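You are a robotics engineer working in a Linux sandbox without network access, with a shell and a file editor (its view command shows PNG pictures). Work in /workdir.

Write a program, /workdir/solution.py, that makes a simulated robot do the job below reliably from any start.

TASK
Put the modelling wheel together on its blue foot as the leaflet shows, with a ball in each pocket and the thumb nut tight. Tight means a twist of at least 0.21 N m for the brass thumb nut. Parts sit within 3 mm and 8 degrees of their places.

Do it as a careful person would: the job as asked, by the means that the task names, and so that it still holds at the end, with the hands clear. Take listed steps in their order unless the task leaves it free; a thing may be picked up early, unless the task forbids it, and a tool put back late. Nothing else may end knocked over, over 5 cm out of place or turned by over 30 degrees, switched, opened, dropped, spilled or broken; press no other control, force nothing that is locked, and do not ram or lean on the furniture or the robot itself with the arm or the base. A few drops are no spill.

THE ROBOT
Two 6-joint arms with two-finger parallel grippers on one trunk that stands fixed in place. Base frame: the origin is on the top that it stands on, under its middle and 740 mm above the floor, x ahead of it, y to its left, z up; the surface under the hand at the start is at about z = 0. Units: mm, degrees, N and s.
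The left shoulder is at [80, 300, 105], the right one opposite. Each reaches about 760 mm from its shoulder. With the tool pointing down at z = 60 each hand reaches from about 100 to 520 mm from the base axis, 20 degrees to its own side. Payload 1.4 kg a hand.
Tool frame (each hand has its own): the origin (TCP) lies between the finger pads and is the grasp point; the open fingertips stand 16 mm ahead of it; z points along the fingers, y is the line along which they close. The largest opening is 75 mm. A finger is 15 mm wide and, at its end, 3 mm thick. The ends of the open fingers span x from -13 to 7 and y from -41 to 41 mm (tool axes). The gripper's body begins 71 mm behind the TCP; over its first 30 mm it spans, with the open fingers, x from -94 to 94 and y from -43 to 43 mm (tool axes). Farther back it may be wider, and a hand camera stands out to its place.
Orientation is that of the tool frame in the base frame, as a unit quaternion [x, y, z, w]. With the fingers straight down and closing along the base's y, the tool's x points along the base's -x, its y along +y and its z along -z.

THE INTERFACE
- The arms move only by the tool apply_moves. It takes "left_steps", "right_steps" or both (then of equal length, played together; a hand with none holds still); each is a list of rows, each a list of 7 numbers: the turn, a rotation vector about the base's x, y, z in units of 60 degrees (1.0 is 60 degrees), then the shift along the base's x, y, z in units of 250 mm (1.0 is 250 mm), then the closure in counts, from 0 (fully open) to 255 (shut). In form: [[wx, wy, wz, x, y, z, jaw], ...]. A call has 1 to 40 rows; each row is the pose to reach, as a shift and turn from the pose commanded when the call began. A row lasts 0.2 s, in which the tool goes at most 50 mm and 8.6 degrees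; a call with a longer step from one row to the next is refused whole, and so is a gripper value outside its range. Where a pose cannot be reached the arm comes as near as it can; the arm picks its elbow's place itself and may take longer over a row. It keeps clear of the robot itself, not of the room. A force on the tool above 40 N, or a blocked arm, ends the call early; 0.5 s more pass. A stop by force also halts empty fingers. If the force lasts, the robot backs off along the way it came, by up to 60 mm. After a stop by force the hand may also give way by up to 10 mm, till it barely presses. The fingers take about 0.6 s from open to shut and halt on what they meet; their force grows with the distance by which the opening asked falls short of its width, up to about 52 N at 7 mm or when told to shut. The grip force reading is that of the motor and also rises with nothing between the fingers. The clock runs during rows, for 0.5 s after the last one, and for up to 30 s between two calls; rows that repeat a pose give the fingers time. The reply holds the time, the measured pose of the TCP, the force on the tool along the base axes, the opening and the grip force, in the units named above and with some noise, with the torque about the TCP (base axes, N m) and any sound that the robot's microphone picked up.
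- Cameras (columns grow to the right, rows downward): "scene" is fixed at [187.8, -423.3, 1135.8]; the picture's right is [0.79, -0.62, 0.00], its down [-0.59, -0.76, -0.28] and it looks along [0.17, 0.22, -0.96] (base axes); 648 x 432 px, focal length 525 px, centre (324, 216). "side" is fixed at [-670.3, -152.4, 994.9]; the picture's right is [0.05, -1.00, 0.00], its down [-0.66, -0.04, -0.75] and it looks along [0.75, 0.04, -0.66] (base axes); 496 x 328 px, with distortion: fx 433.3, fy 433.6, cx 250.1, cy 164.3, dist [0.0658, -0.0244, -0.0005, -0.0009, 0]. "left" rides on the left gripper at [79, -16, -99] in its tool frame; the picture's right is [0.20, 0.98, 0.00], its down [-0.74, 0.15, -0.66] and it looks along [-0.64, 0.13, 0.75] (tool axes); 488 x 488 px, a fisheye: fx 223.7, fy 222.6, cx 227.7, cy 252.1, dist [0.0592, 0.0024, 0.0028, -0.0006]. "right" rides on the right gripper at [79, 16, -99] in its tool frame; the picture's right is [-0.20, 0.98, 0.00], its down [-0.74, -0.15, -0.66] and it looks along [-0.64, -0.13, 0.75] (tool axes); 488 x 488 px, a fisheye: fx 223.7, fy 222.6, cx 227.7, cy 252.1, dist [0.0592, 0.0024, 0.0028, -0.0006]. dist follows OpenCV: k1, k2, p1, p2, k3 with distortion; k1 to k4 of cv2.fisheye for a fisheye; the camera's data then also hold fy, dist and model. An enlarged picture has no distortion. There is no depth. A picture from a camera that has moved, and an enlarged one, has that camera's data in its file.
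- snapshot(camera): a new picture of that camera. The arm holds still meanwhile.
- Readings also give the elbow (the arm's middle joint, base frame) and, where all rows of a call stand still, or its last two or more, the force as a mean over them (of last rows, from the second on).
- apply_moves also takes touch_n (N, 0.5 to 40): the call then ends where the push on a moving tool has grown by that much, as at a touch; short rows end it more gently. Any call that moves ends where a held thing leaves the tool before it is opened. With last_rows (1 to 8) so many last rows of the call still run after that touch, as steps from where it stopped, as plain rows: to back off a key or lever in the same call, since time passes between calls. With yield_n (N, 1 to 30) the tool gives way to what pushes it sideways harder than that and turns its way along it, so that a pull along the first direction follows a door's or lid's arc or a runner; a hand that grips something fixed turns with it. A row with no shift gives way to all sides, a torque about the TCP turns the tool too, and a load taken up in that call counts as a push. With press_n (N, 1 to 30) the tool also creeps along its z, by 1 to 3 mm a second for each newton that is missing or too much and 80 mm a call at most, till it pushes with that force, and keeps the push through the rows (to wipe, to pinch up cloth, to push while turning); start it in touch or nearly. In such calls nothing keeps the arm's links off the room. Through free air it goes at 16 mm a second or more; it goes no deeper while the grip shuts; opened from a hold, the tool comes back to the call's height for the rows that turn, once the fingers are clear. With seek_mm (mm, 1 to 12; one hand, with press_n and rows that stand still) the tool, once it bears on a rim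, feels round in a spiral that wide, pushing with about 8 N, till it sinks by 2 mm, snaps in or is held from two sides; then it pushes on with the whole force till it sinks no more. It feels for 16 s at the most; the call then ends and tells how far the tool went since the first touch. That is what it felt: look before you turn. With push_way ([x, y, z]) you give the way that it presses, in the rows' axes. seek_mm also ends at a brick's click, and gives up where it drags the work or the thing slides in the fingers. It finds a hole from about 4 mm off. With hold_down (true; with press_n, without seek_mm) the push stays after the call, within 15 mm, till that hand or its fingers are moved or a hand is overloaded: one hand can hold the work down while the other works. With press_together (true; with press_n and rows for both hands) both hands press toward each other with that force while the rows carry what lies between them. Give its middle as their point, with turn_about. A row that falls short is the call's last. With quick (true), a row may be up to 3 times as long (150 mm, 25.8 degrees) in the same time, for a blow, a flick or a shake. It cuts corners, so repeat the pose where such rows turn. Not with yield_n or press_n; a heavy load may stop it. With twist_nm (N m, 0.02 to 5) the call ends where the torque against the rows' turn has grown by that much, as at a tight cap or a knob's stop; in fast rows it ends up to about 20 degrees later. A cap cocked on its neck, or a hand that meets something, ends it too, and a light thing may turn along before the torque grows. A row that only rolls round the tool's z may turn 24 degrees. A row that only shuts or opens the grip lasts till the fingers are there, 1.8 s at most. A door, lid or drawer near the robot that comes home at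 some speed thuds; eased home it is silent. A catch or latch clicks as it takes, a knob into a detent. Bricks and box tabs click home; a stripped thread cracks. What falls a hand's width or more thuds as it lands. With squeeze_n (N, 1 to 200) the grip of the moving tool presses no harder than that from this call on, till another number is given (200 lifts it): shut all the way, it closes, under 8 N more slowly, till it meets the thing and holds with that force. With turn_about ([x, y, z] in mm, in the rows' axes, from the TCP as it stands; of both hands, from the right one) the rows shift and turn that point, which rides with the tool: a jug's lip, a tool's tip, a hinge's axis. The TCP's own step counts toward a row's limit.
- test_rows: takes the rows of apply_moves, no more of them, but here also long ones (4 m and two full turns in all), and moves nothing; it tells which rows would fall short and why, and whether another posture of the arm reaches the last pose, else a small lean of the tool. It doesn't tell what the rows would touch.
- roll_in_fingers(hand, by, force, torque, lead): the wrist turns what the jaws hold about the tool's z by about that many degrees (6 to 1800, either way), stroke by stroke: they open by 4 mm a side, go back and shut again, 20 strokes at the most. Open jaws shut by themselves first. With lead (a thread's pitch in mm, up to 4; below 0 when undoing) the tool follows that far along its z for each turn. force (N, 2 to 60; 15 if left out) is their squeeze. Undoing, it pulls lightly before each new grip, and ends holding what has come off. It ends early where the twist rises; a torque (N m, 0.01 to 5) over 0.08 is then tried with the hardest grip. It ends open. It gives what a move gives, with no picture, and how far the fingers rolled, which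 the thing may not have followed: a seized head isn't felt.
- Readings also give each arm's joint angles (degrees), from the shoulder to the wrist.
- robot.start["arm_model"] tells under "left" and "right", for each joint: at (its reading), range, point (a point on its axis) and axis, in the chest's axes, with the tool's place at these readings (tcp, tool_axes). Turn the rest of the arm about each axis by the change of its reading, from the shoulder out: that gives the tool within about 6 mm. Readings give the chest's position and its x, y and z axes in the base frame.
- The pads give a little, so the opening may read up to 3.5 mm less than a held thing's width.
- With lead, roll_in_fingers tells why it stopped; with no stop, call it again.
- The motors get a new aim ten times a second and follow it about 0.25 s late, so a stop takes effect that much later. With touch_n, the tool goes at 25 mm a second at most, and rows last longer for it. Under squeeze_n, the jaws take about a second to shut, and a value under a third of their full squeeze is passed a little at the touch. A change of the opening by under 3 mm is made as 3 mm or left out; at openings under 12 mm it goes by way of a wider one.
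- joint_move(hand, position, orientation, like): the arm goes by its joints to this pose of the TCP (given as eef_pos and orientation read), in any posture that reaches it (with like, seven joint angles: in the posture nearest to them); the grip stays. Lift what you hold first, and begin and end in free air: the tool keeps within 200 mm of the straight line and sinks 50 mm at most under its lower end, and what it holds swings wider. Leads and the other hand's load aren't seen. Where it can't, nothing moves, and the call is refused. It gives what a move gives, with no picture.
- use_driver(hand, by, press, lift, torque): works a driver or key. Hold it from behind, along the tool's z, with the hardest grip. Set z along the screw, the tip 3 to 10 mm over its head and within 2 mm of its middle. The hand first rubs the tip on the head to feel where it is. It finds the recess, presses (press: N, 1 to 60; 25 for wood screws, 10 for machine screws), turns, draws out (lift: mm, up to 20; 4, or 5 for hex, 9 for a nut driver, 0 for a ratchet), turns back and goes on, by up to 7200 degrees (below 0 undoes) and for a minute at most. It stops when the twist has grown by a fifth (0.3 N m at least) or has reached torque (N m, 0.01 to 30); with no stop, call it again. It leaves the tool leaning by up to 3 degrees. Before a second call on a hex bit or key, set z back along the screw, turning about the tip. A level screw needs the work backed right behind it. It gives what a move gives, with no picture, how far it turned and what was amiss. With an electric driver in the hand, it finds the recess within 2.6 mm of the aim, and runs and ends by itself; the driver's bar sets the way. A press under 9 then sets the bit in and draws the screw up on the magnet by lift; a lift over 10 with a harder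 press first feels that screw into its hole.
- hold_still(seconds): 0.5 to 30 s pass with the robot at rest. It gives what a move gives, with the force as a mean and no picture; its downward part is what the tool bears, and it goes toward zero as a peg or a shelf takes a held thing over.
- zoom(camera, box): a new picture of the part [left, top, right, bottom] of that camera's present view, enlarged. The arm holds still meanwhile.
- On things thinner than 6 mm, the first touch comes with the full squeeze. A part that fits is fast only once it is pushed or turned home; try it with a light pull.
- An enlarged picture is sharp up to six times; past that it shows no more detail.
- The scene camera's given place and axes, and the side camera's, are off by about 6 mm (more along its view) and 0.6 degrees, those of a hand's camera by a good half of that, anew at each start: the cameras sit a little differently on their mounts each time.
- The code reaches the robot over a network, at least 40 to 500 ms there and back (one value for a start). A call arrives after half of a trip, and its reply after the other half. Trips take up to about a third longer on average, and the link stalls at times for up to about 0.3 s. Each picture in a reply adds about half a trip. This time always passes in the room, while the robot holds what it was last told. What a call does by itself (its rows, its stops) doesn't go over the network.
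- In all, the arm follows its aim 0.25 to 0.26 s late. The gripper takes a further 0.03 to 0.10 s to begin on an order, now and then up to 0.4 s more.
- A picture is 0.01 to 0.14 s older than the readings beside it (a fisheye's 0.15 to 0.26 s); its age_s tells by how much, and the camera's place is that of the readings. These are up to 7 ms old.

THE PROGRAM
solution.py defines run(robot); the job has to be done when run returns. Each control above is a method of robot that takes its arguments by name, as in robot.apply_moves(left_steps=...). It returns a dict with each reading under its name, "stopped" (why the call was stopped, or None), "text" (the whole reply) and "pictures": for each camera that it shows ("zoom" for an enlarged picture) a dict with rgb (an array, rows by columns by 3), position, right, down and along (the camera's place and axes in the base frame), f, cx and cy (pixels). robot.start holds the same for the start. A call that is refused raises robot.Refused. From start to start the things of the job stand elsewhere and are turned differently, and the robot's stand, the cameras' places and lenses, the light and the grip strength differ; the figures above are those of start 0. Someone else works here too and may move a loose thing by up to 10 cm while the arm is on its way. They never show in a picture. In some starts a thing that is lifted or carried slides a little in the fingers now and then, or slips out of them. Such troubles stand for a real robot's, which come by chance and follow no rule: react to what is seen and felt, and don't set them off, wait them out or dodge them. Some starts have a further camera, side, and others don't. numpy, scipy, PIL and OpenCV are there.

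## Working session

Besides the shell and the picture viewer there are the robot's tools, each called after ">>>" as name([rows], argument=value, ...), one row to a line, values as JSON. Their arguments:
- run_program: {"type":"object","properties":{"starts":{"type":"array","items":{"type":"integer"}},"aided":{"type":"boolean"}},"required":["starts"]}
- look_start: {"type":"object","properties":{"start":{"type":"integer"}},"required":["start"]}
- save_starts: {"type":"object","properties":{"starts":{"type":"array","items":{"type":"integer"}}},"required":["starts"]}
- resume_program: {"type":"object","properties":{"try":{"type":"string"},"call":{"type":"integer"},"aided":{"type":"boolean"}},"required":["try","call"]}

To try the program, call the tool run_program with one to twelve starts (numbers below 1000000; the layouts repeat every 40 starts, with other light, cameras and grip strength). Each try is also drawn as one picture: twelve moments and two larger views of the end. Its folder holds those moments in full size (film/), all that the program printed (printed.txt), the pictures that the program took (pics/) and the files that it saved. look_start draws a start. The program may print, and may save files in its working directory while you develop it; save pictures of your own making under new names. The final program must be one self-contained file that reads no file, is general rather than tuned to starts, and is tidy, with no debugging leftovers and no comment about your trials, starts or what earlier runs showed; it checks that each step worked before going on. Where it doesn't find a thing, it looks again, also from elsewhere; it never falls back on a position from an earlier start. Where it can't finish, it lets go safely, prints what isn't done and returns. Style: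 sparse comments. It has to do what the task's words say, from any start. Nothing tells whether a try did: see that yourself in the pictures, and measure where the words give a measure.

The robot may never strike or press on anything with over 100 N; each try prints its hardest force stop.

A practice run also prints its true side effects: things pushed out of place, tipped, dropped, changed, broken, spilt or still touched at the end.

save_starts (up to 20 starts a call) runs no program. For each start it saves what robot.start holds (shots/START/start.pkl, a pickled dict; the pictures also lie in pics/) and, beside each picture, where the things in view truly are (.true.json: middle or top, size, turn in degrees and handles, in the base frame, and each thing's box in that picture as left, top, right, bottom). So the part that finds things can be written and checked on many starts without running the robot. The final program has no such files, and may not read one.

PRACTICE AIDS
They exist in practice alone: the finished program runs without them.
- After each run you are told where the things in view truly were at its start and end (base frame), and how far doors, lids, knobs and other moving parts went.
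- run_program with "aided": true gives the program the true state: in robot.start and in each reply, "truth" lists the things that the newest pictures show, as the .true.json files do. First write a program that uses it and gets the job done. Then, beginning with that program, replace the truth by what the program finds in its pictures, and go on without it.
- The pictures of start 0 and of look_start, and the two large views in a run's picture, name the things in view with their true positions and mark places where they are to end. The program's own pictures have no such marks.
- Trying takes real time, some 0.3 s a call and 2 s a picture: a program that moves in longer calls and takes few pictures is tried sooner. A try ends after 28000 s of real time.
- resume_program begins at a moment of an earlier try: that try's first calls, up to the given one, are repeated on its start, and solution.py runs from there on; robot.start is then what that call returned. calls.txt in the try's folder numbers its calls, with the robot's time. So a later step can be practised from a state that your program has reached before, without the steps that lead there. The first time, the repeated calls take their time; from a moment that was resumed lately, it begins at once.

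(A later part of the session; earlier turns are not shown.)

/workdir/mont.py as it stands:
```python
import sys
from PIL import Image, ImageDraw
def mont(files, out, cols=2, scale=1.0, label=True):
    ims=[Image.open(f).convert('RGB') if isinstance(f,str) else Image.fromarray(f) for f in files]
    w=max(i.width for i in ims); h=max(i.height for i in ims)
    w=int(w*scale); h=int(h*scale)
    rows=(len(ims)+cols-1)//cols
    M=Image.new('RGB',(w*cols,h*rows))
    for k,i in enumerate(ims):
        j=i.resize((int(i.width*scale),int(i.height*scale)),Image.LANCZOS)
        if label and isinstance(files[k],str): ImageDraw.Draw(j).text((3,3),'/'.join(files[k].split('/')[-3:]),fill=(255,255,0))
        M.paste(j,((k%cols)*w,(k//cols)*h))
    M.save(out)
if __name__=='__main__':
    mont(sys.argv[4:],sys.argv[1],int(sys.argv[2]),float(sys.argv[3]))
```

View /workdir/tmp/a.png

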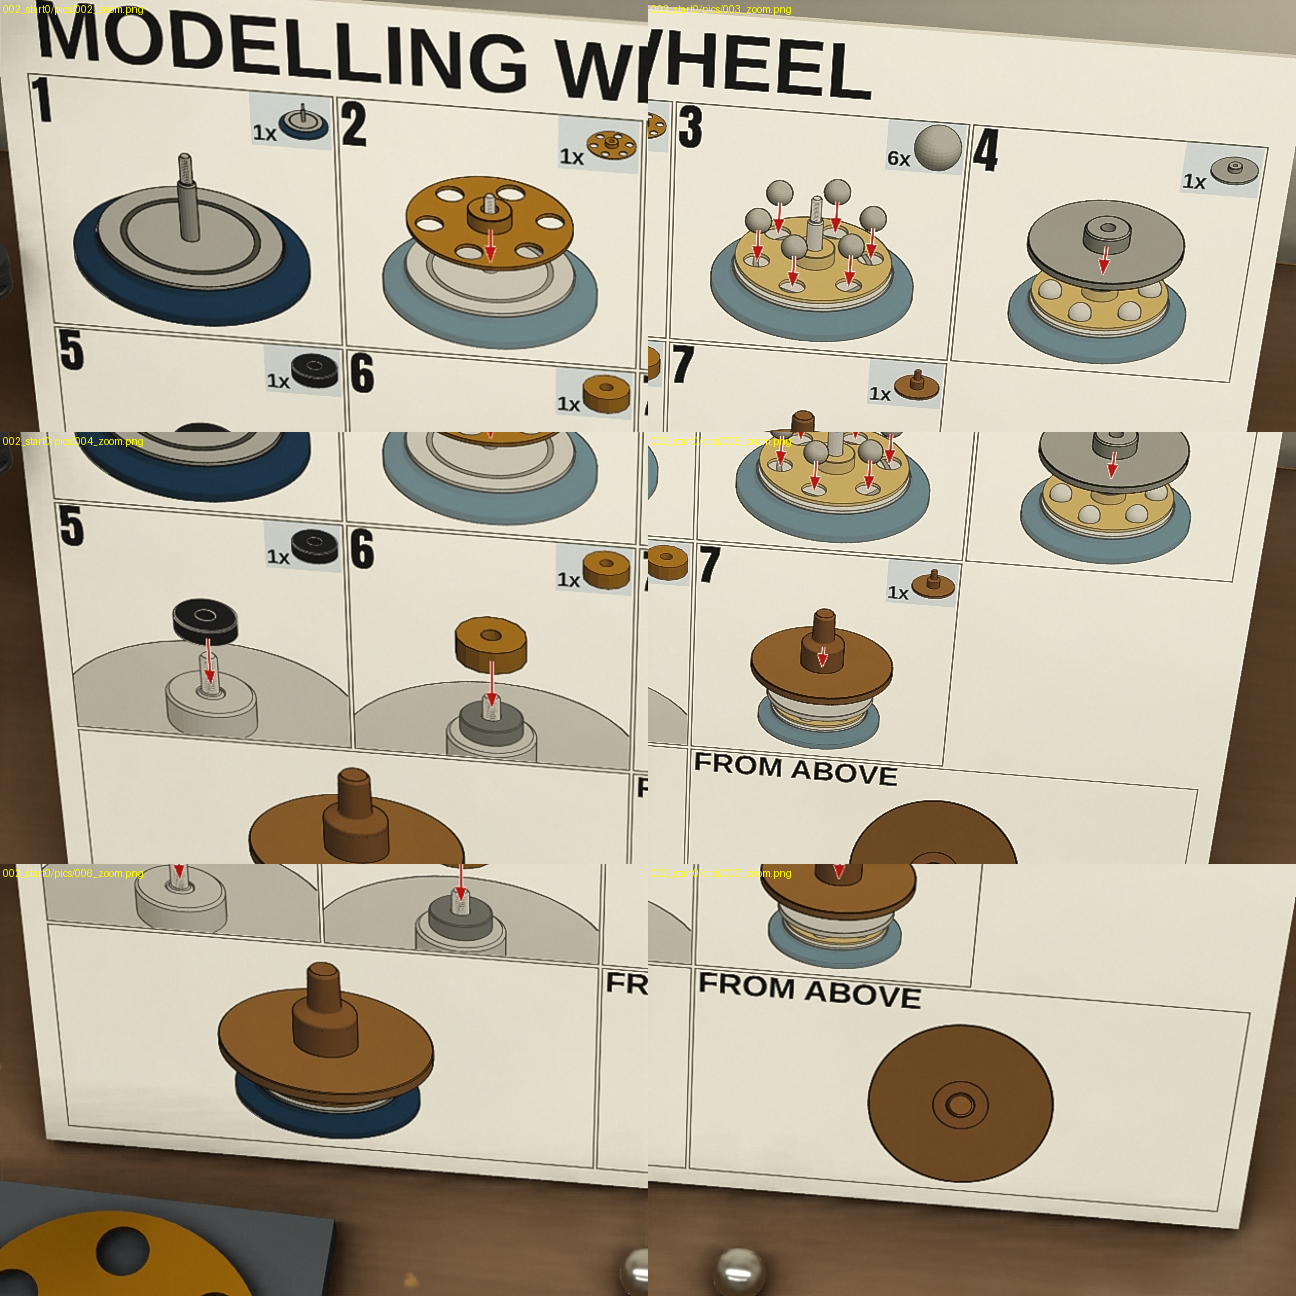

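View /workdir/tmp/b.png

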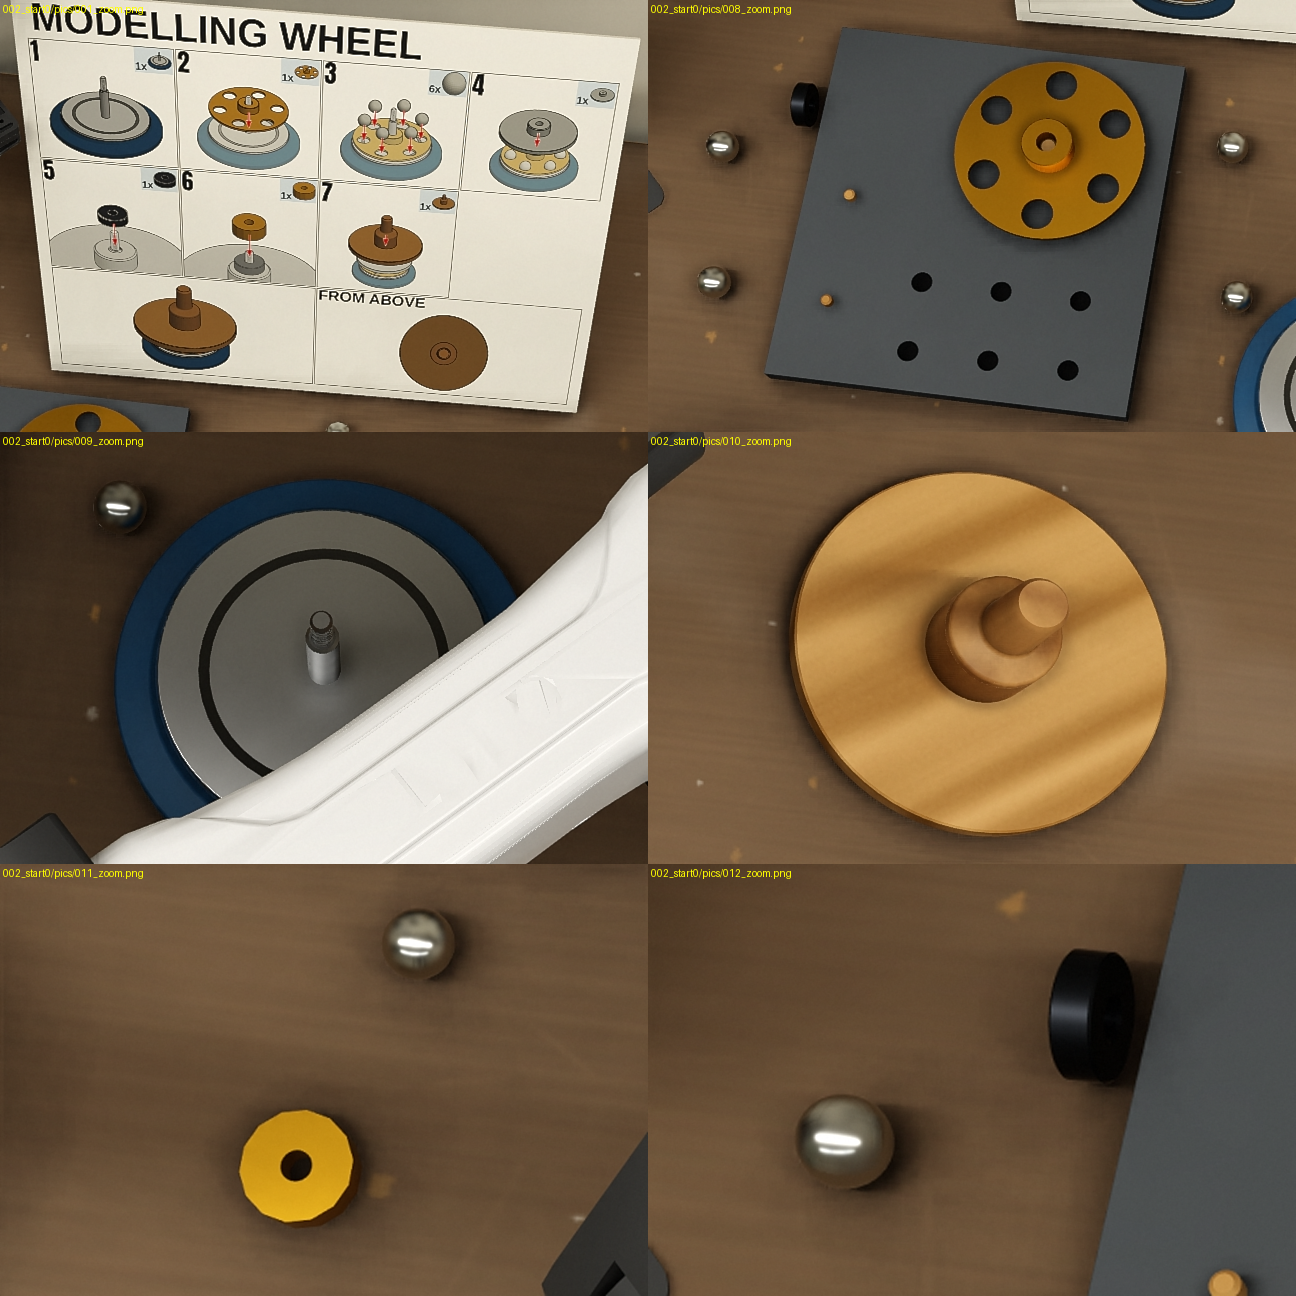

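```bash
cd /workdir; cat > truth.py <<'EOF'
import json,glob,sys
def truth(s):
    T={}
    for f in glob.glob(f'shots/{s}/pics/*.true.json'):
        for t in json.load(open(f))['things']:
            T[(t['name'],tuple(t['centre']))]=t
    return list(T.values())
if __name__=='__main__':
  sh={'brass ball cage':'cage','steel ball':'b','aluminium turning plate':'plate','steel collar':'collar','round plywood top':'top','brass thumb nut':'nut','iron wheel foot':'foot','bearing board':'board','leaflet':'leaf'}
  for s in map(int,sys.argv[1:]):
    T=truth(s); T.sort(key=lambda t:t['name'])
    print(s,' | '.join(f"{sh.get(t['name'],t['name'])} {','.join(str(int(v)) for v in t['centre'])}"+(f" t{t['tilt']}" if t['tilt'] and t['name']!='steel ball' else '') for t in T))
    print('    ',{sh.get(t['name'],t['name']):'x'.join(str(int(v)) for v in t['size'][1:]) for t in T})
EOF
python3 truth.py $(seq 0 19)
python3 mont.py tmp/a.png 3 0.8 shots/{1,2,3,4,5,6,7,8,9}/pics/000_scene.png
python3 mont.py tmp/b.png 3 0.8 shots/{10,11,12,13,14,15,16,17,18,19}/pics/000_scene.png
```

```text
0 plate 575,-229,12 | board 244,64,13 | cage 304,71,24 | nut 107,-114,6 | foot 361,-177,44 | leaf 560,92,133 | top 689,-452,48 | b 340,-77,10 | b 169,-83,10 | b 486,-21,10 | b 398,5,10 | b 88,131,10 | b 141,205,10 | collar 199,195,13 t90
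     {'plate': '136x24', 'board': '235x26', 'cage': '117x19', 'nut': '31x12', 'foot': '156x88', 'leaf': '193x265', 'top': '180x95', 'b': '20x20', 'collar': '28x9'}
1 plate 252,-473,12 | board 372,-29,13 | cage 421,-109,24 | nut 217,-138,6 | foot 280,-280,44 | leaf 615,-350,133 | top 334,-690,48 | b 417,8,24 | b 318,-116,24 | b 437,-339,10 | b 425,-222,10 | b 244,-19,10 | b 437,71,24 | collar 196,174,5
     {'plate': '136x24', 'board': '235x26', 'cage': '117x19', 'nut': '31x12', 'foot': '156x88', 'leaf': '193x265', 'top': '180x95', 'b': '20x20', 'collar': '28x9'}
2 plate 476,-317,12 | board 244,64,13 | cage 304,71,24 | nut 509,-121,6 | foot 361,-177,44 | leaf 544,139,133 | top 781,-324,48 | b 443,-28,10 | b 408,-86,10 | b 272,-95,10 | b 161,-88,10 | b 501,-3,10 | b 168,182,10 | collar 151,18,19
     {'plate': '136x24', 'board': '235x26', 'cage': '117x19', 'nut': '31x12', 'foot': '156x88', 'leaf': '193x265', 'top': '180x95', 'b': '20x20', 'collar': '28x9'}
3 plate 484,-360,12 | board 279,28,13 | cage 339,35,24 | nut 260,185,14 t90 | foot 396,-212,44 | leaf 627,78,133 | top 776,-403,48 | b 273,102,24 | b 185,155,10 | b 571,-69,10 | b 95,31,10 | b 398,-67,10 | b 169,-121,10 | collar 466,-107,5
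     {'plate': '136x24', 'board': '235x26', 'cage': '117x19', 'nut': '31x12', 'foot': '156x88', 'leaf': '193x265', 'top': '180x95', 'b': '20x20', 'collar': '28x9'}
4 plate 276,-422,12 | board 368,72,13 | cage 415,35,24 | nut 253,-27,20 | foot 280,-180,44 | leaf 641,-180,133 | top 488,-616,48 | b 367,-60,10 | b 439,219,10 | b 203,145,10 | b 441,125,24 | b 301,-39,24 | b 402,-113,10 | collar 62,-119,5
     {'plate': '136x24', 'board': '235x26', 'cage': '117x19', 'nut': '31x12', 'foot': '156x88', 'leaf': '193x265', 'top': '180x95', 'b': '20x20', 'collar': '28x9'}
5 plate 546,-274,12 | board 244,-78,13 | cage 369,-96,24 | nut 315,4,20 | foot 361,-318,44 | leaf 673,-130,133 | top 604,-542,48 | b 270,-21,24 | b 431,-230,10 | b 288,40,24 | b 238,56,24 | b 144,12,10 | b 53,-77,10 | collar 311,-211,5
     {'plate': '136x24', 'board': '235x26', 'cage': '117x19', 'nut': '31x12', 'foot': '156x88', 'leaf': '193x265', 'top': '180x95', 'b': '20x20', 'collar': '28x9'}
6 plate 235,-376,12 | board 368,72,13 | cage 415,35,24 | nut 159,-55,6 | foot 280,-180,44 | leaf 651,-91,133 | top 514,-505,48 | b 212,103,10 | b 495,-90,10 | b 214,-3,10 | b 437,183,24 | b 435,-180,10 | b 279,309,10 | collar 314,256,5
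     {'plate': '136x24', 'board': '235x26', 'cage': '117x19', 'nut': '31x12', 'foot': '156x88', 'leaf': '193x265', 'top': '180x95', 'b': '20x20', 'collar': '28x9'}
7 plate 246,-421,12 | board 368,172,13 | cage 415,135,24 | nut 239,240,14 t90 | foot 280,-80,44 | leaf 644,-35,133 | top 566,-392,48 | b 469,231,24 | b 195,102,10 | b 255,312,10 | b 487,43,10 | b 227,44,10 | b 322,-220,10 | collar 313,317,5
     {'plate': '136x24', 'board': '235x26', 'cage': '117x19', 'nut': '31x12', 'foot': '156x88', 'leaf': '193x265', 'top': '180x95', 'b': '20x20', 'collar': '28x9'}
8 plate 251,-431,12 | board 316,39,13 | cage 367,5,24 | nut 232,57,20 | foot 230,-230,44 | leaf 596,-149,133 | top 388,-710,48 | b 156,-76,10 | b 451,-159,10 | b 281,-108,10 | b 244,199,10 | b 405,-174,10 | b 428,-228,10 | collar 344,-178,5
     {'plate': '136x24', 'board': '235x26', 'cage': '117x19', 'nut': '31x12', 'foot': '156x88', 'leaf': '193x265', 'top': '180x95', 'b': '20x20', 'collar': '28x9'}
9 plate 209,-429,12 | board 368,72,13 | cage 415,35,24 | nut 399,176,20 | foot 280,-180,44 | leaf 657,-179,133 | top 485,-572,48 | b 231,85,10 | b 188,91,10 | b 332,223,10 | b 416,-222,10 | b 393,-147,10 | b 489,-261,10 | collar 421,-88,5
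     {'plate': '136x24', 'board': '235x26', 'cage': '117x19', 'nut': '31x12', 'foot': '156x88', 'leaf': '193x265', 'top': '180x95', 'b': '20x20', 'collar': '28x9'}
10 plate 518,-280,12 | board 232,112,13 | cage 222,255,24 | nut 324,92,20 | foot 361,-177,44 | leaf 609,83,133 | top 666,-488,48 | b 404,-77,10 | b 421,-33,10 | b 480,-42,10 | b 159,-91,10 | b 255,-19,24 | b 122,-52,10 | collar 392,10,5
     {'plate': '136x24', 'board': '235x26', 'cage': '117x19', 'nut': '31x12', 'foot': '156x88', 'leaf': '193x265', 'top': '180x95', 'b': '20x20', 'collar': '28x9'}
11 plate 543,-324,12 | board 268,38,13 | cage 328,46,24 | nut 464,5,6 | foot 396,-212,44 | leaf 601,78,133 | top 712,-490,48 | b 136,-66,10 | b 219,-157,10 | b 296,-47,24 | b 384,-62,10 | b 191,115,24 | b 175,66,24 | collar 288,144,19
     {'plate': '136x24', 'board': '235x26', 'cage': '117x19', 'nut': '31x12', 'foot': '156x88', 'leaf': '193x265', 'top': '180x95', 'b': '20x20', 'collar': '28x9'}
12 plate 440,-330,12 | board 209,99,13 | cage 269,106,24 | nut 405,-42,6 | foot 325,-141,44 | leaf 535,175,133 | top 759,-300,48 | b 218,-16,24 | b 23,100,10 | b 151,227,10 | b 44,170,10 | b 137,-81,10 | b 523,-44,10 | collar 491,26,5
     {'plate': '136x24', 'board': '235x26', 'cage': '117x19', 'nut': '31x12', 'foot': '156x88', 'leaf': '193x265', 'top': '180x95', 'b': '20x20', 'collar': '28x9'}
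13 plate 332,-355,12 | board 371,93,13 | cage 413,50,24 | nut 452,164,20 | foot 280,-180,44 | leaf 627,-238,133 | top 353,-597,48 | b 327,248,10 | b 298,14,24 | b 397,-69,10 | b 405,-214,10 | b 197,29,10 | b 320,64,24 | collar 118,114,5
     {'plate': '136x24', 'board': '235x26', 'cage': '117x19', 'nut': '31x12', 'foot': '156x88', 'leaf': '193x265', 'top': '180x95', 'b': '20x20', 'collar': '28x9'}
14 plate 295,-348,12 | board 373,90,13 | cage 418,50,24 | nut 193,4,6 | foot 280,-180,44 | leaf 621,-203,133 | top 398,-595,48 | b 259,-74,10 | b 331,2,24 | b 306,-61,10 | b 213,160,10 | b 427,-38,10 | b 205,102,10 | collar 456,-135,5
     {'plate': '136x24', 'board': '235x26', 'cage': '117x19', 'nut': '31x12', 'foot': '156x88', 'leaf': '193x265', 'top': '180x95', 'b': '20x20', 'collar': '28x9'}
15 plate 243,-407,12 | board 368,72,13 | cage 433,202,16 t11 | nut 158,50,6 | foot 280,-180,44 | leaf 638,-167,133 | top 416,-642,48 | b 344,-63,10 | b 461,41,24 | b 462,-32,24 | b 285,221,10 | b 498,-37,10 | b 229,-4,10 | collar 455,-177,5
     {'plate': '136x24', 'board': '235x26', 'cage': '117x19', 'nut': '31x12', 'foot': '156x88', 'leaf': '193x265', 'top': '180x95', 'b': '20x20', 'collar': '28x9'}
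16 plate 409,-365,12 | board 376,56,13 | cage 359,62,24 | nut 171,110,6 | foot 280,-180,44 | leaf 622,-86,133 | top 297,-655,48 | b 247,64,10 | b 177,-16,10 | b 463,-64,10 | b 392,-230,10 | b 442,-166,10 | b 419,-72,10 | collar 352,267,5
     {'plate': '136x24', 'board': '235x26', 'cage': '117x19', 'nut': '31x12', 'foot': '156x88', 'leaf': '193x265', 'top': '180x95', 'b': '20x20', 'collar': '28x9'}
17 plate 503,-402,12 | board 285,44,13 | cage 344,163,22 t16 | nut 200,-150,6 | foot 396,-212,44 | leaf 715,13,133 | top 824,-384,48 | b 217,186,10 | b 320,33,24 | b 463,-112,10 | b 550,-89,10 | b 300,-114,10 | b 411,-122,10 | collar 253,91,19
     {'plate': '136x24', 'board': '235x26', 'cage': '117x19', 'nut': '31x12', 'foot': '156x88', 'leaf': '193x265', 'top': '180x95', 'b': '20x20', 'collar': '28x9'}
18 plate 243,-387,12 | board 385,60,13 | cage 437,28,24 | nut 454,146,20 | foot 280,-180,44 | leaf 639,-149,133 | top 478,-535,48 | b 378,216,10 | b 300,-84,10 | b 285,6,24 | b 440,-134,10 | b 482,-125,10 | b 204,-35,10 | collar 115,108,5
     {'plate': '136x24', 'board': '235x26', 'cage': '117x19', 'nut': '31x12', 'foot': '156x88', 'leaf': '193x265', 'top': '180x95', 'b': '20x20', 'collar': '28x9'}
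19 plate 420,-457,12 | board 244,64,13 | cage 304,71,24 | nut 239,266,6 | foot 361,-177,44 | leaf 598,119,133 | top 761,-189,48 | b 273,-25,24 | b 119,96,24 | b 414,-35,10 | b 356,-3,10 | b 535,-132,10 | b 235,-120,10 | collar 457,11,5
     {'plate': '136x24', 'board': '235x26', 'cage': '117x19', 'nut': '31x12', 'foot': '156x88', 'leaf': '193x265', 'top': '180x95', 'b': '20x20', 'collar': '28x9'}
```

View /workdir/tmp/a.png

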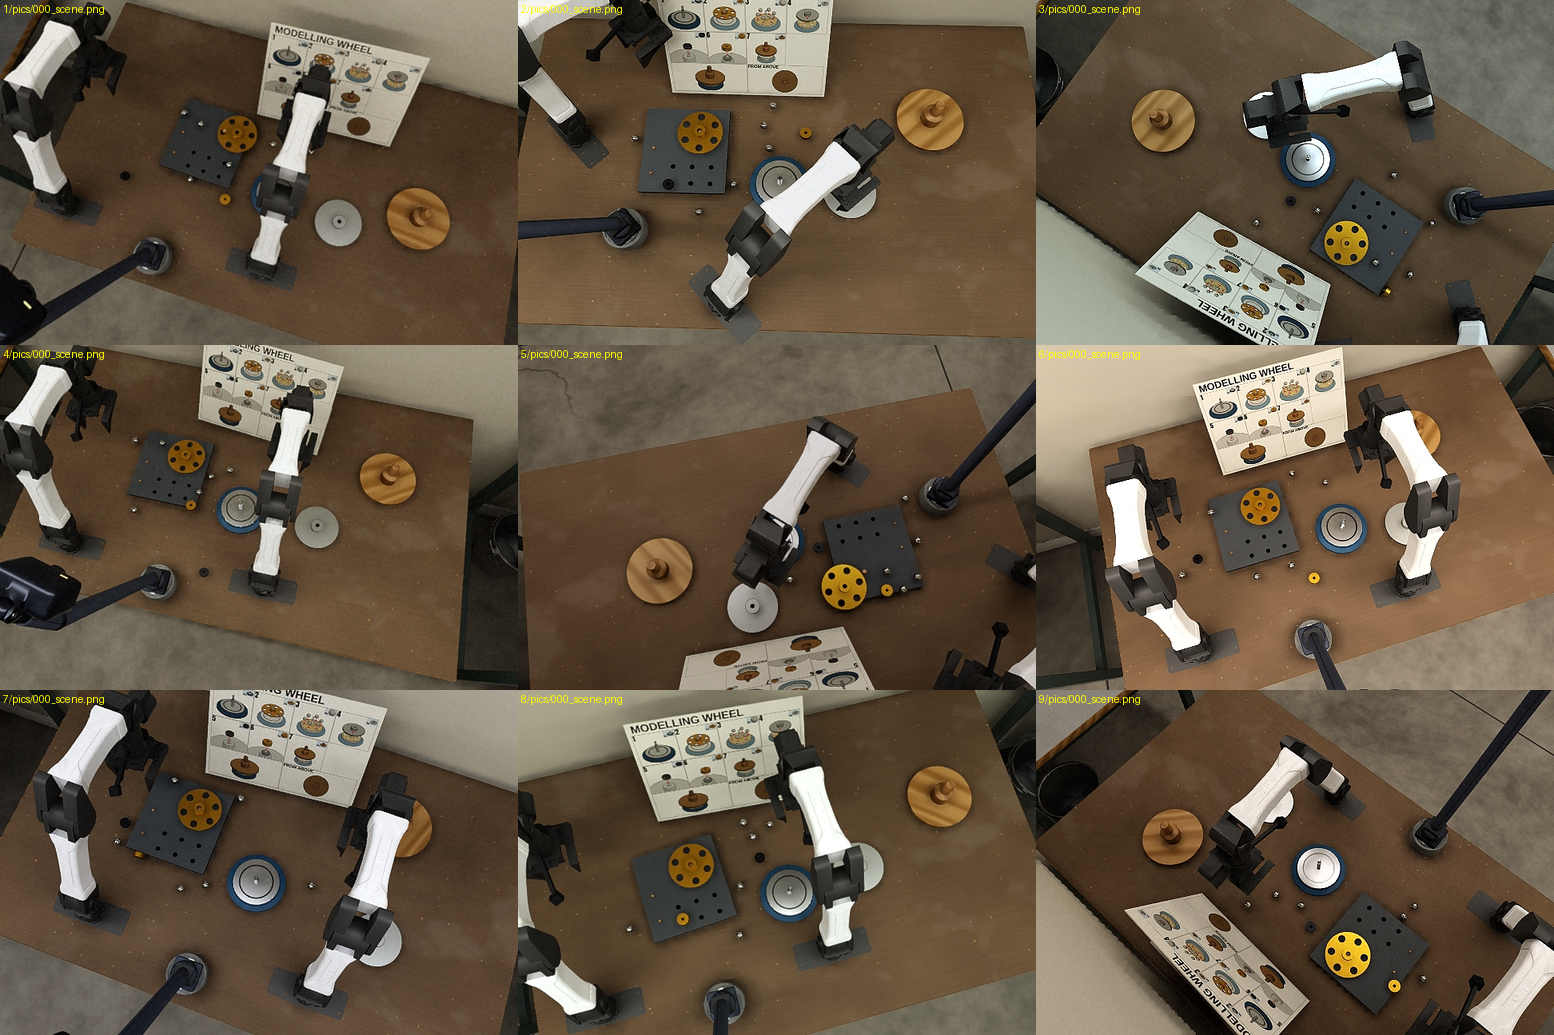

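View /workdir/tmp/b.png

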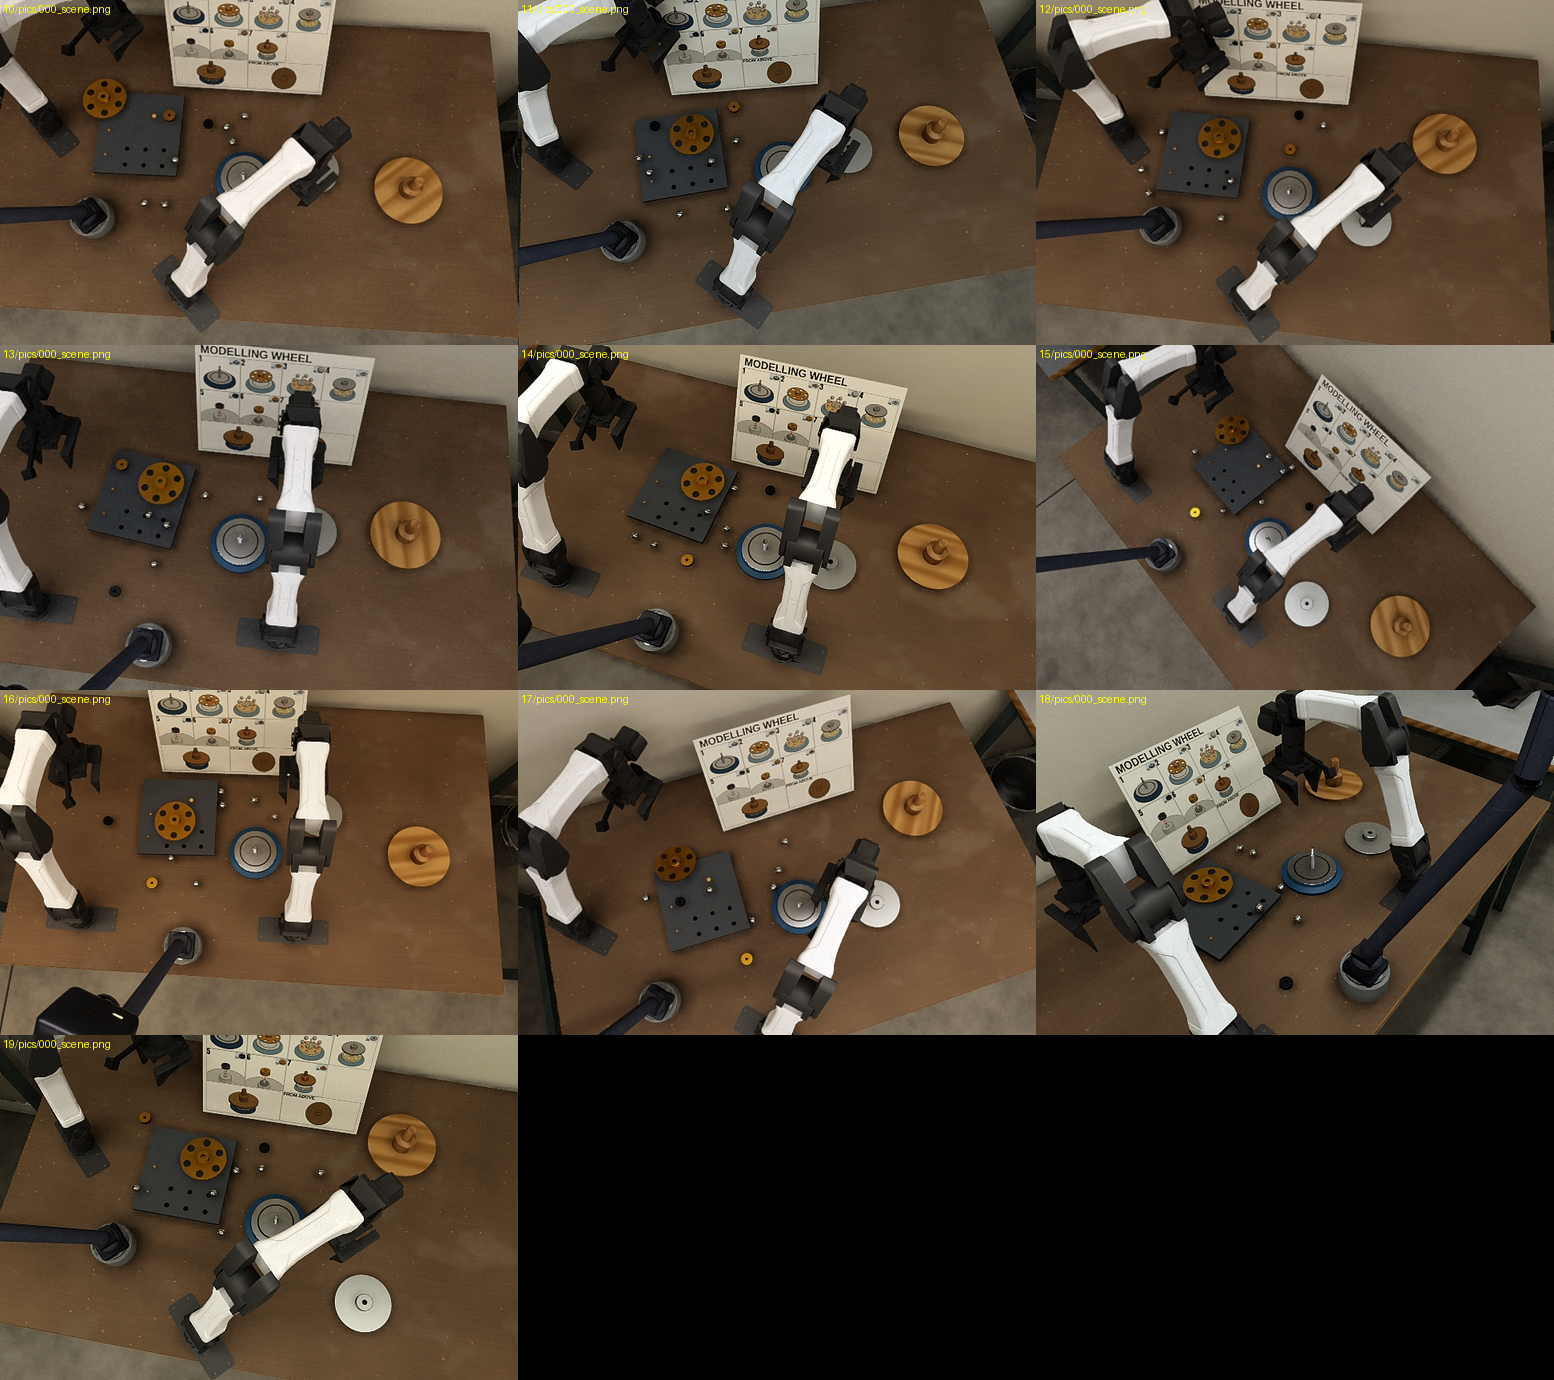

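```bash
cd /workdir
python3 - <<'EOF'
import pickle,numpy as np
np.set_printoptions(precision=2,suppress=True,linewidth=200)
for s in range(20):
    d=pickle.load(open(f'shots/{s}/start.pkl','rb'))
    p=d['pictures']
    sc=p['scene']; r=p['right']
    print(s,list(p.keys())[3:],sc['position'],sc['along'],sc['f'],sc.get('dist'),sc['rgb'].shape[:2],'|',r['f'],r['cx'],r['cy'],r.get('model'),r['rgb'].shape[:2],d['left_eef_pos'],d['right_eef_pos'],d['chest position'],d['arm_model']['right']['point'][0])
EOF
cat > solution.py <<'EOF'
import numpy as np, time
def show(tag,r):
    print(tag, time.time()%10000, r['stopped'], list(r.get('pictures',{}).keys()), type(r.get('pictures')))
    print('   ', ' | '.join(l for l in r['text'].split('\n') if not l.startswith(('left','chest'))))
def run(robot):
    show('start',robot.start)
    z=[0,0,0,0,0,0,0]
    show('still',robot.apply_moves(right_steps=[z,z,z]))
    show('jm',robot.joint_move(hand='right',position=[330,-300,140],orientation=[0,1,0,0]))
    show('still',robot.apply_moves(right_steps=[z,z,z]))
    show('hold',robot.hold_still(seconds=2))
    for d in [(20,0,0),(-20,0,0),(0,20,0),(0,-20,0),(0,0,-20),(0,0,20)]:
        rows=[[0,0,0]+[v/250*k/2 for v in d]+[0] for k in (1,2,2)]
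        show(str(d),robot.apply_moves(right_steps=rows))
    show('test',robot.test_rows(right_steps=[[0,0,0,0,0,.1,0],[0,0,0,0,0,.2,0],[0,0,0,0,0,.4,0]]))
    r=robot.snapshot(camera='right'); show('snap',r)
    print({k:v for k,v in r['pictures']['right'].items() if k!='rgb'})
    for b in ([0,0,488,488],[100,100,388,388],[250,0,450,200],[190,170,270,250]):
        r=robot.zoom(camera='right',box=b); show('zoom',r)
        print({k:v for k,v in r['pictures']['zoom'].items() if k!='rgb'},r['pictures']['zoom']['rgb'].shape)
    show('shut',robot.apply_moves(right_steps=[[0,0,0,0,0,0,255]]))
    r=robot.snapshot(camera='right');r['pictures']['right']['rgb']
    r=robot.zoom(camera='right',box=[150,150,310,310]);r['pictures']['zoom']['rgb']
    r=robot.zoom(camera='side',box=[260,130,380,210]);r['pictures']['zoom']['rgb']
EOF
```

```text
0 ['side'] [ 187.8 -423.3 1135.8] [ 0.17  0.22 -0.96] 525.4 None (432, 648) | 223.7 227.7 252.1 fisheye (488, 488) [309.2, 297.2, 131.0] [398.8, -297.6, 131.2] [0.0, 0.0, 105.1] [60.0, -300.0, -40.9]
1 ['side'] [  -7.3 -320.1 1194. ] [ 0.28  0.09 -0.96] 511.5 None (432, 648) | 223.7 227.7 252.1 fisheye (488, 488) [398.7, 297.6, 123.1] [398.7, -297.4, 131.1] [-0.1, 0.0, 104.9] [60.0, -300.0, -40.9]
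2 ['side'] [ 136.9 -414.6 1132. ] [ 0.21  0.23 -0.95] 570.0 None (432, 648) | 223.7 227.7 252.1 fisheye (488, 488) [306.3, 297.5, 139.0] [398.5, -297.6, 131.1] [0.0, 0.0, 105.0] [60.0, -300.0, -40.9]
3 ['side'] [ 451.3  -83.6 1166.7] [-0.02 -0.08 -1.  ] 519.9 None (432, 648) | 223.7 227.7 252.1 fisheye (488, 488) [399.1, 297.7, 124.5] [397.0, -297.5, 131.9] [-0.1, -0.2, 104.8] [60.0, -300.0, -40.9]
4 ['side'] [-150.8 -330.  1235.7] [ 0.32  0.07 -0.94] 521.8 None (432, 648) | 223.7 227.7 252.1 fisheye (488, 488) [396.9, 297.5, 132.7] [398.6, -297.3, 131.0] [0.1, -0.2, 104.9] [60.0, -300.0, -40.9]
5 ['side'] [ 579.6 -179.7 1170.2] [-0.23 -0.15 -0.96] 527.9 None (432, 648) | 223.7 227.7 252.1 fisheye (488, 488) [388.5, 219.1, 133.4] [397.1, -297.5, 131.7] [-0.0, 0.0, 105.1] [60.0, -300.0, -40.9]
6 ['side'] [  -7.5   44.8 1138.3] [ 0.31 -0.09 -0.94] 490.5 None (432, 648) | 223.7 227.7 252.1 fisheye (488, 488) [397.3, 297.1, 137.5] [396.8, -297.2, 129.7] [0.0, 0.1, 104.9] [60.0, -300.0, -40.9]
7 ['side'] [  61.9 -163.  1169.4] [ 0.22  0.08 -0.97] 560.4 None (432, 648) | 223.7 227.7 252.1 fisheye (488, 488) [399.6, 297.3, 110.8] [399.1, -297.3, 130.9] [-0.2, -0.1, 105.0] [60.0, -300.0, -40.9]
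8 ['side'] [  52.8 -134.1 1248.2] [ 0.22 -0.06 -0.97] 585.2 None (432, 648) | 223.7 227.7 252.1 fisheye (488, 488) [398.1, 297.6, 135.1] [397.7, -297.4, 132.1] [-0.0, -0.1, 104.9] [60.0, -300.0, -40.9]
9 ['side'] [ 601.3   33.1 1170.2] [-0.24 -0.22 -0.95] 533.9 None (432, 648) | 223.7 227.7 252.1 fisheye (488, 488) [399.1, 297.2, 121.6] [398.9, -297.8, 131.1] [-0.1, -0.0, 104.9] [60.0, -300.0, -40.9]
10 ['side'] [ 171.5 -443.6 1157.2] [ 0.19  0.21 -0.96] 557.6 None (432, 648) | 223.7 227.7 252.1 fisheye (488, 488) [307.0, 297.2, 132.9] [399.3, -297.4, 130.9] [-0.1, 0.0, 105.0] [60.0, -300.0, -40.9]
11 ['side'] [  94.2 -395.  1070.4] [ 0.24  0.17 -0.96] 520.2 None (432, 648) | 223.7 227.7 252.1 fisheye (488, 488) [387.2, 219.8, 142.6] [398.5, -297.3, 131.0] [-0.0, -0.1, 105.1] [60.0, -300.0, -40.9]
12 ['side'] [ 164.5 -370.2 1184. ] [ 0.17  0.21 -0.96] 553.1 None (432, 648) | 223.7 227.7 252.1 fisheye (488, 488) [299.5, 242.2, 138.8] [398.7, -297.3, 131.1] [-0.1, 0.0, 105.0] [60.0, -300.0, -40.9]
13 ['side'] [ -42.7 -265.9 1181.8] [ 0.32  0.04 -0.95] 593.5 None (432, 648) | 223.7 227.7 252.1 fisheye (488, 488) [399.7, 297.2, 117.1] [398.3, -297.8, 130.9] [0.1, -0.1, 104.9] [60.0, -300.0, -40.9]
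14 ['side'] [-133.3 -351.7 1114.6] [ 0.42  0.14 -0.89] 575.9 None (432, 648) | 223.7 227.7 252.1 fisheye (488, 488) [398.0, 297.1, 132.2] [398.5, -297.4, 131.1] [0.1, 0.1, 104.8] [60.0, -300.0, -40.9]
15 ['side'] [ 198.9 -401.3 1230. ] [ 0.15  0.18 -0.97] 485.0 None (432, 648) | 223.7 227.7 252.1 fisheye (488, 488) [399.7, 297.4, 106.7] [398.1, -297.3, 131.2] [0.2, -0.0, 105.1] [60.0, -300.0, -40.9]
16 ['side'] [ -17.3 -210.1 1178.3] [ 0.23  0.01 -0.97] 518.1 None (432, 648) | 223.7 227.7 252.1 fisheye (488, 488) [398.7, 297.3, 129.1] [399.5, -297.3, 131.0] [0.1, -0.0, 105.0] [60.0, -300.0, -40.9]
17 ['side'] [ 182.5 -243.9 1149.7] [ 0.25  0.13 -0.96] 510.2 None (432, 648) | 223.7 227.7 252.1 fisheye (488, 488) [398.8, 297.7, 134.7] [398.6, -297.1, 131.1] [-0.1, 0.0, 105.0] [60.0, -300.0, -40.9]
18 ['side'] [-252.2  497.8  841.1] [ 0.47 -0.56 -0.68] 593.5 None (432, 648) | 223.7 227.7 252.1 fisheye (488, 488) [399.5, 297.2, 119.0] [397.6, -297.7, 131.2] [-0.2, 0.1, 105.0] [60.0, -300.0, -40.9]
19 ['side'] [ 166.1 -401.2 1113.5] [ 0.17  0.24 -0.96] 566.6 None (432, 648) | 223.7 227.7 252.1 fisheye (488, 488) [308.6, 297.1, 131.3] [399.4, -297.5, 131.2] [-0.2, -0.2, 105.0] [60.0, -300.0, -40.9]
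```

>>> run_program(starts=[0], aided=true)

```text
start 0: the program ran to its end; ended at 17 s after 20 calls; force stops 0; side effects: none; picture: runs/003_start0/film.png
truly, at the start (base frame, mm): brass ball cage middle [304.0, 71.0, 24.0], turned -45.0 degrees; steel ball middle [340.0, -77.0, 10.0], turned 160.0 degrees; steel ball middle [169.0, -83.0, 10.0], turned 144.0 degrees; steel ball middle [486.0, -21.0, 10.0], turned -29.0 degrees; steel ball middle [398.0, 5.0, 10.0], turned -108.0 degrees; steel ball middle [88.0, 131.0, 10.0], turned -120.0 degrees; steel ball middle [141.0, 205.0, 10.0], turned 101.0 degrees; aluminium turning plate middle [575.0, -229.0, 12.0], turned -78.0 degrees; steel collar middle [199.0, 195.0, 13.0], turned -134.0 degrees; round plywood top middle [689.0, -452.0, 48.0], turned 169.0 degrees; brass thumb nut middle [107.0, -114.0, 6.0], turned -71.0 degrees; iron wheel foot middle [361.0, -177.0, 44.0], turned -45.0 degrees; bearing board middle [244.0, 64.0, 13.0], turned -45.0 degrees; leaflet middle [560.0, 92.0, 133.0], turned -43.0 degrees
truly, at the end (base frame, mm): brass ball cage middle [304.0, 71.0, 24.0], turned -45.0 degrees; steel ball middle [340.0, -77.0, 10.0], turned 160.0 degrees; steel ball middle [169.0, -83.0, 10.0], turned 144.0 degrees; steel ball middle [486.0, -21.0, 10.0], turned -29.0 degrees; steel ball middle [398.0, 5.0, 10.0], turned -108.0 degrees; steel ball middle [88.0, 131.0, 10.0], turned -120.0 degrees; steel ball middle [141.0, 205.0, 10.0], turned 101.0 degrees; aluminium turning plate middle [575.0, -229.0, 12.0], turned -78.0 degrees; steel collar middle [199.0, 195.0, 13.0], turned -134.0 degrees; round plywood top middle [689.0, -452.0, 48.0], turned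 169.0 degrees; brass thumb nut middle [107.0, -114.0, 6.0], turned -71.0 degrees; iron wheel foot middle [361.0, -177.0, 44.0], turned -45.0 degrees; bearing board middle [244.0, 64.0, 13.0], turned -45.0 degrees; leaflet middle [560.0, 92.0, 133.0], turned -43.0 degrees
 right hand would fall short: row 2, 3 (row 2: joint 4 at its end (1 is at the shoulder); short by 15.0 mm and 0.0 degrees; no clear posture reaches the last pose from here; it does with the tool turned by [0.0, -15.0, 0.0] degrees about the base axes)
snap 2444.9442405700684 None ['right'] <class 'dict'>
    taken
{'position': array([ 251.3, -283.8,  237.4]), 'right': array([0.2067, 0.9784, 0.0025]), 'down': array([ 0.7393, -0.1578,  0.6546]), 'along': array([ 0.6409, -0.1335, -0.756 ]), 'f': 223.7, 'cx': 227.7, 'cy': 252.1, 'fy': 222.6, 'dist': array([ 0.0592,  0.0024,  0.0028, -0.0006]), 'model': 'fisheye', 'age_s': 0.183}
zoom 2445.357830286026 None ['zoom'] <class 'dict'>
    0.51 times; it has an f, cx and cy of its own
{'position': array([ 251.3, -283.8,  237.4]), 'right': array([0.2067, 0.9784, 0.0025]), 'down': array([ 0.7393, -0.1578,  0.6546]), 'along': array([ 0.6409, -0.1335, -0.756 ]), 'f': 113.8, 'cx': 243.8, 'cy': 243.8, 'age_s': 0.191} (488, 488, 3)
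zoom 2445.7718403339386 None ['zoom'] <class 'dict'>
    1.24 times; it has an f, cx and cy of its own
{'position': array([ 251.3, -283.8,  237.4]), 'right': array([0.2067, 0.9784, 0.0025]), 'down': array([ 0.7393, -0.1578,  0.6547]), 'along': array([ 0.6409, -0.1335, -0.7559]), 'f': 278.5, 'cx': 208.4, 'cy': 261.9, 'age_s': 0.199} (488, 488, 3)
zoom 2446.162700176239 None ['zoom'] <class 'dict'>
    1.07 times; it has an f, cx and cy of its own
{'position': array([ 251.3, -283.8,  237.4]), 'right': array([0.2067, 0.9784, 0.0025]), 'down': array([ 0.7392, -0.1578,  0.6547]), 'along': array([ 0.641 , -0.1335, -0.7559]), 'f': 238.9, 'cx': -24.5, 'cy': 512.1, 'age_s': 0.183} (488, 488, 3)
zoom 2446.532779455185 None ['zoom'] <class 'dict'>
    5.77 times; it has an f, cx and cy of its own
{'position': array([ 251.3, -283.8,  237.5]), 'right': array([0.2067, 0.9784, 0.0025]), 'down': array([ 0.7392, -0.1578,  0.6548]), 'along': array([ 0.641 , -0.1335, -0.7559]), 'f': 1290.9, 'cx': 229.7, 'cy': 499.8, 'age_s': 0.19} (488, 488, 3)
shut 2447.0537981987 None [] <class 'dict'>
    clock: 16.5 | right_eef_pos: [329.8, -299.5, 139.8] | right_orientation: [0.001, 1.0, 0.002, 0.002] | right_force: [-0.4, 0.2, -0.5] | right_mean force: [-0.2, -0.03, 0.0] | right_wrist_torque: [0.0, -0.01, -0.01] | right_opening: 0.0 | right_gripper_force: 36.5 | right_joint angles: [0.0, 9.0, 0.0, 91.5, 79.4, 89.8, 0.1] | right_elbow: [120.9, -299.9, 366.2] | right joints allow a turn about the tool's z of: [120.0, -120.0]
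```

```bash
cd /workdir; head -24 runs/003_start0/printed.txt | sed 's/right_//g; s/| elbow.*//' | cut -c1-330; ls runs/003_start0/pics; P=runs/003_start0/pics; python3 mont.py tmp/a.png 3 1 $(ls $P/*.png | tail -8 | sed '2d;3d')
```

```text
start 2438.946491956711 None ['scene', 'right', 'left', 'side'] <class 'dict'>
    clock: 0.0 | eef_pos: [398.8, -297.6, 131.2] | orientation: [-0.004, 1.0, 0.003, 0.002] | force: [-0.8, 0.3, -0.5] | wrist_torque: [-0.02, -0.01, -0.01] | opening: 74.9 | gripper_force: 0.0 | joint angles: [0.2, 24.9, 0.0, 72.7, 82.2, 89.6, -0.2] 
still 2439.412420272827 None [] <class 'dict'>
    clock: 1.2 | eef_pos: [398.8, -297.5, 131.2] | orientation: [-0.004, 1.0, 0.003, 0.002] | force: [0.1, -0.1, -0.1] | mean force: [0.19, -0.03, 0.07] | wrist_torque: [0.03, 0.01, -0.01] | opening: 74.9 | gripper_force: 0.0 | joint angles: [0.3, 24.9, 0.0, 72.7, 82.2, 89.6, -0.2] 
jm 2439.852758169174 None [] <class 'dict'>
    clock: 2.3 | eef_pos: [330.1, -299.0, 139.4] | orientation: [0.0, 1.0, 0.002, -0.003] | force: [2.5, 1.3, 0.8] | wrist_torque: [0.05, 0.03, 0.0] | opening: 74.9 | gripper_force: 0.1 | joint angles: [0.0, 9.6, 0.0, 91.0, 79.8, 89.8, 0.0] 
still 2440.3102328777313 None [] <class 'dict'>
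    clock: 3.6 | eef_pos: [329.9, -299.0, 139.4] | orientation: [0.0, 1.0, 0.002, -0.004] | force: [1.0, -0.9, 0.8] | mean force: [1.1, -0.11, 0.44] | wrist_torque: [0.01, 0.0, 0.01] | opening: 74.9 | gripper_force: 0.0 | joint angles: [0.0, 9.6, 0.0, 91.0, 79.9, 89.8, 0.0] 
hold 2441.224665403366 None [] <class 'dict'>
    clock: 6.2 | eef_pos: [329.8, -299.1, 139.4] | orientation: [0.0, 1.0, 0.002, -0.004] | force: [0.9, -1.0, 0.8] | mean force: [0.93, 0.25, 0.28] | wrist_torque: [0.05, 0.03, -0.03] | opening: 74.9 | gripper_force: 0.0 | joint angles: [0.0, 9.6, 0.0, 91.0, 79.9, 89.8, 0.0] 
(20, 0, 0) 2441.8103959560394 None [] <class 'dict'>
    clock: 7.5 | eef_pos: [350.2, -299.7, 139.7] | orientation: [0.0, 1.0, 0.002, 0.0] | force: [-1.9, 0.0, -1.3] | wrist_torque: [0.03, -0.03, 0.04] | opening: 74.9 | gripper_force: 0.0 | joint angles: [-0.1, 13.7, 0.0, 85.9, 80.4, 89.8, 0.0] 
(-20, 0, 0) 2442.2936494350433 None [] <class 'dict'>
    clock: 8.8 | eef_pos: [329.3, -299.2, 139.8] | orientation: [0.0, 1.0, 0.002, -0.004] | force: [1.3, -0.3, 0.4] | wrist_torque: [0.03, -0.01, -0.01] | opening: 74.9 | gripper_force: 0.1 | joint angles: [0.0, 9.5, 0.0, 91.0, 80.0, 89.8, 0.0] 
(0, 20, 0) 2442.7803614139557 None [] <class 'dict'>
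    clock: 10.0 | eef_pos: [329.3, -279.4, 139.6] | orientation: [-0.002, 1.0, 0.002, -0.004] | force: [0.3, -0.4, -0.1] | wrist_torque: [0.04, 0.02, -0.04] | opening: 74.9 | gripper_force: 0.0 | joint angles: [3.7, 9.6, 0.0, 90.9, 79.9, 89.8, 3.5] 
(0, -20, 0) 2443.2754051685333 None [] <class 'dict'>
    clock: 11.3 | eef_pos: [329.8, -299.0, 139.5] | orientation: [0.002, 1.0, 0.002, -0.004] | force: [0.9, 0.8, -0.2] | wrist_torque: [0.0, 0.0, -0.03] | opening: 74.9 | gripper_force: 0.1 | joint angles: [0.1, 9.6, 0.0, 91.0, 79.9, 89.8, 0.3] 
(0, 0, -20) 2443.8655440807343 None [] <class 'dict'>
    clock: 12.6 | eef_pos: [329.3, -298.9, 119.9] | orientation: [0.002, 1.0, 0.002, -0.004] | force: [1.6, -0.2, 1.0] | wrist_torque: [-0.02, 0.03, -0.01] | opening: 74.9 | gripper_force: 0.0 | joint angles: [0.1, 9.4, 0.0, 95.6, 75.5, 89.8, 0.2] 
(0, 0, 20) 2444.3654112815857 None [] <class 'dict'>
    clock: 13.9 | eef_pos: [330.1, -299.1, 138.5] | orientation: [0.001, 1.0, 0.001, -0.002] | force: [-0.1, 0.0, 0.3] | wrist_torque: [0.0, -0.01, -0.01] | opening: 74.9 | gripper_force: 0.0 | joint angles: [0.0, 9.3, 0.0, 91.4, 79.4, 89.8, 0.2] 
test 2444.4768447875977 None [] <class 'dict'>
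    right hand would fall short: row 2, 3 (row 2: joint 4 at its end (1 is at the shoulder); short by 15.0 mm and 0.0 degrees; no clear posture reaches the last pose from here; it does with the tool turned by [0.0, -15.0, 0.0] degrees about the base axes)
000_left.json
000_left.png
000_right.json
000_right.png
000_scene.json
000_scene.png
000_side.json
000_side.png
014_right.json
014_right.png
015_zoom.json
015_zoom.png
016_zoom.json
016_zoom.png
017_zoom.json
017_zoom.png
018_zoom.json
018_zoom.png
021_right.json
021_right.png
022_zoom.json
022_zoom.png
023_zoom.json
023_zoom.png
```

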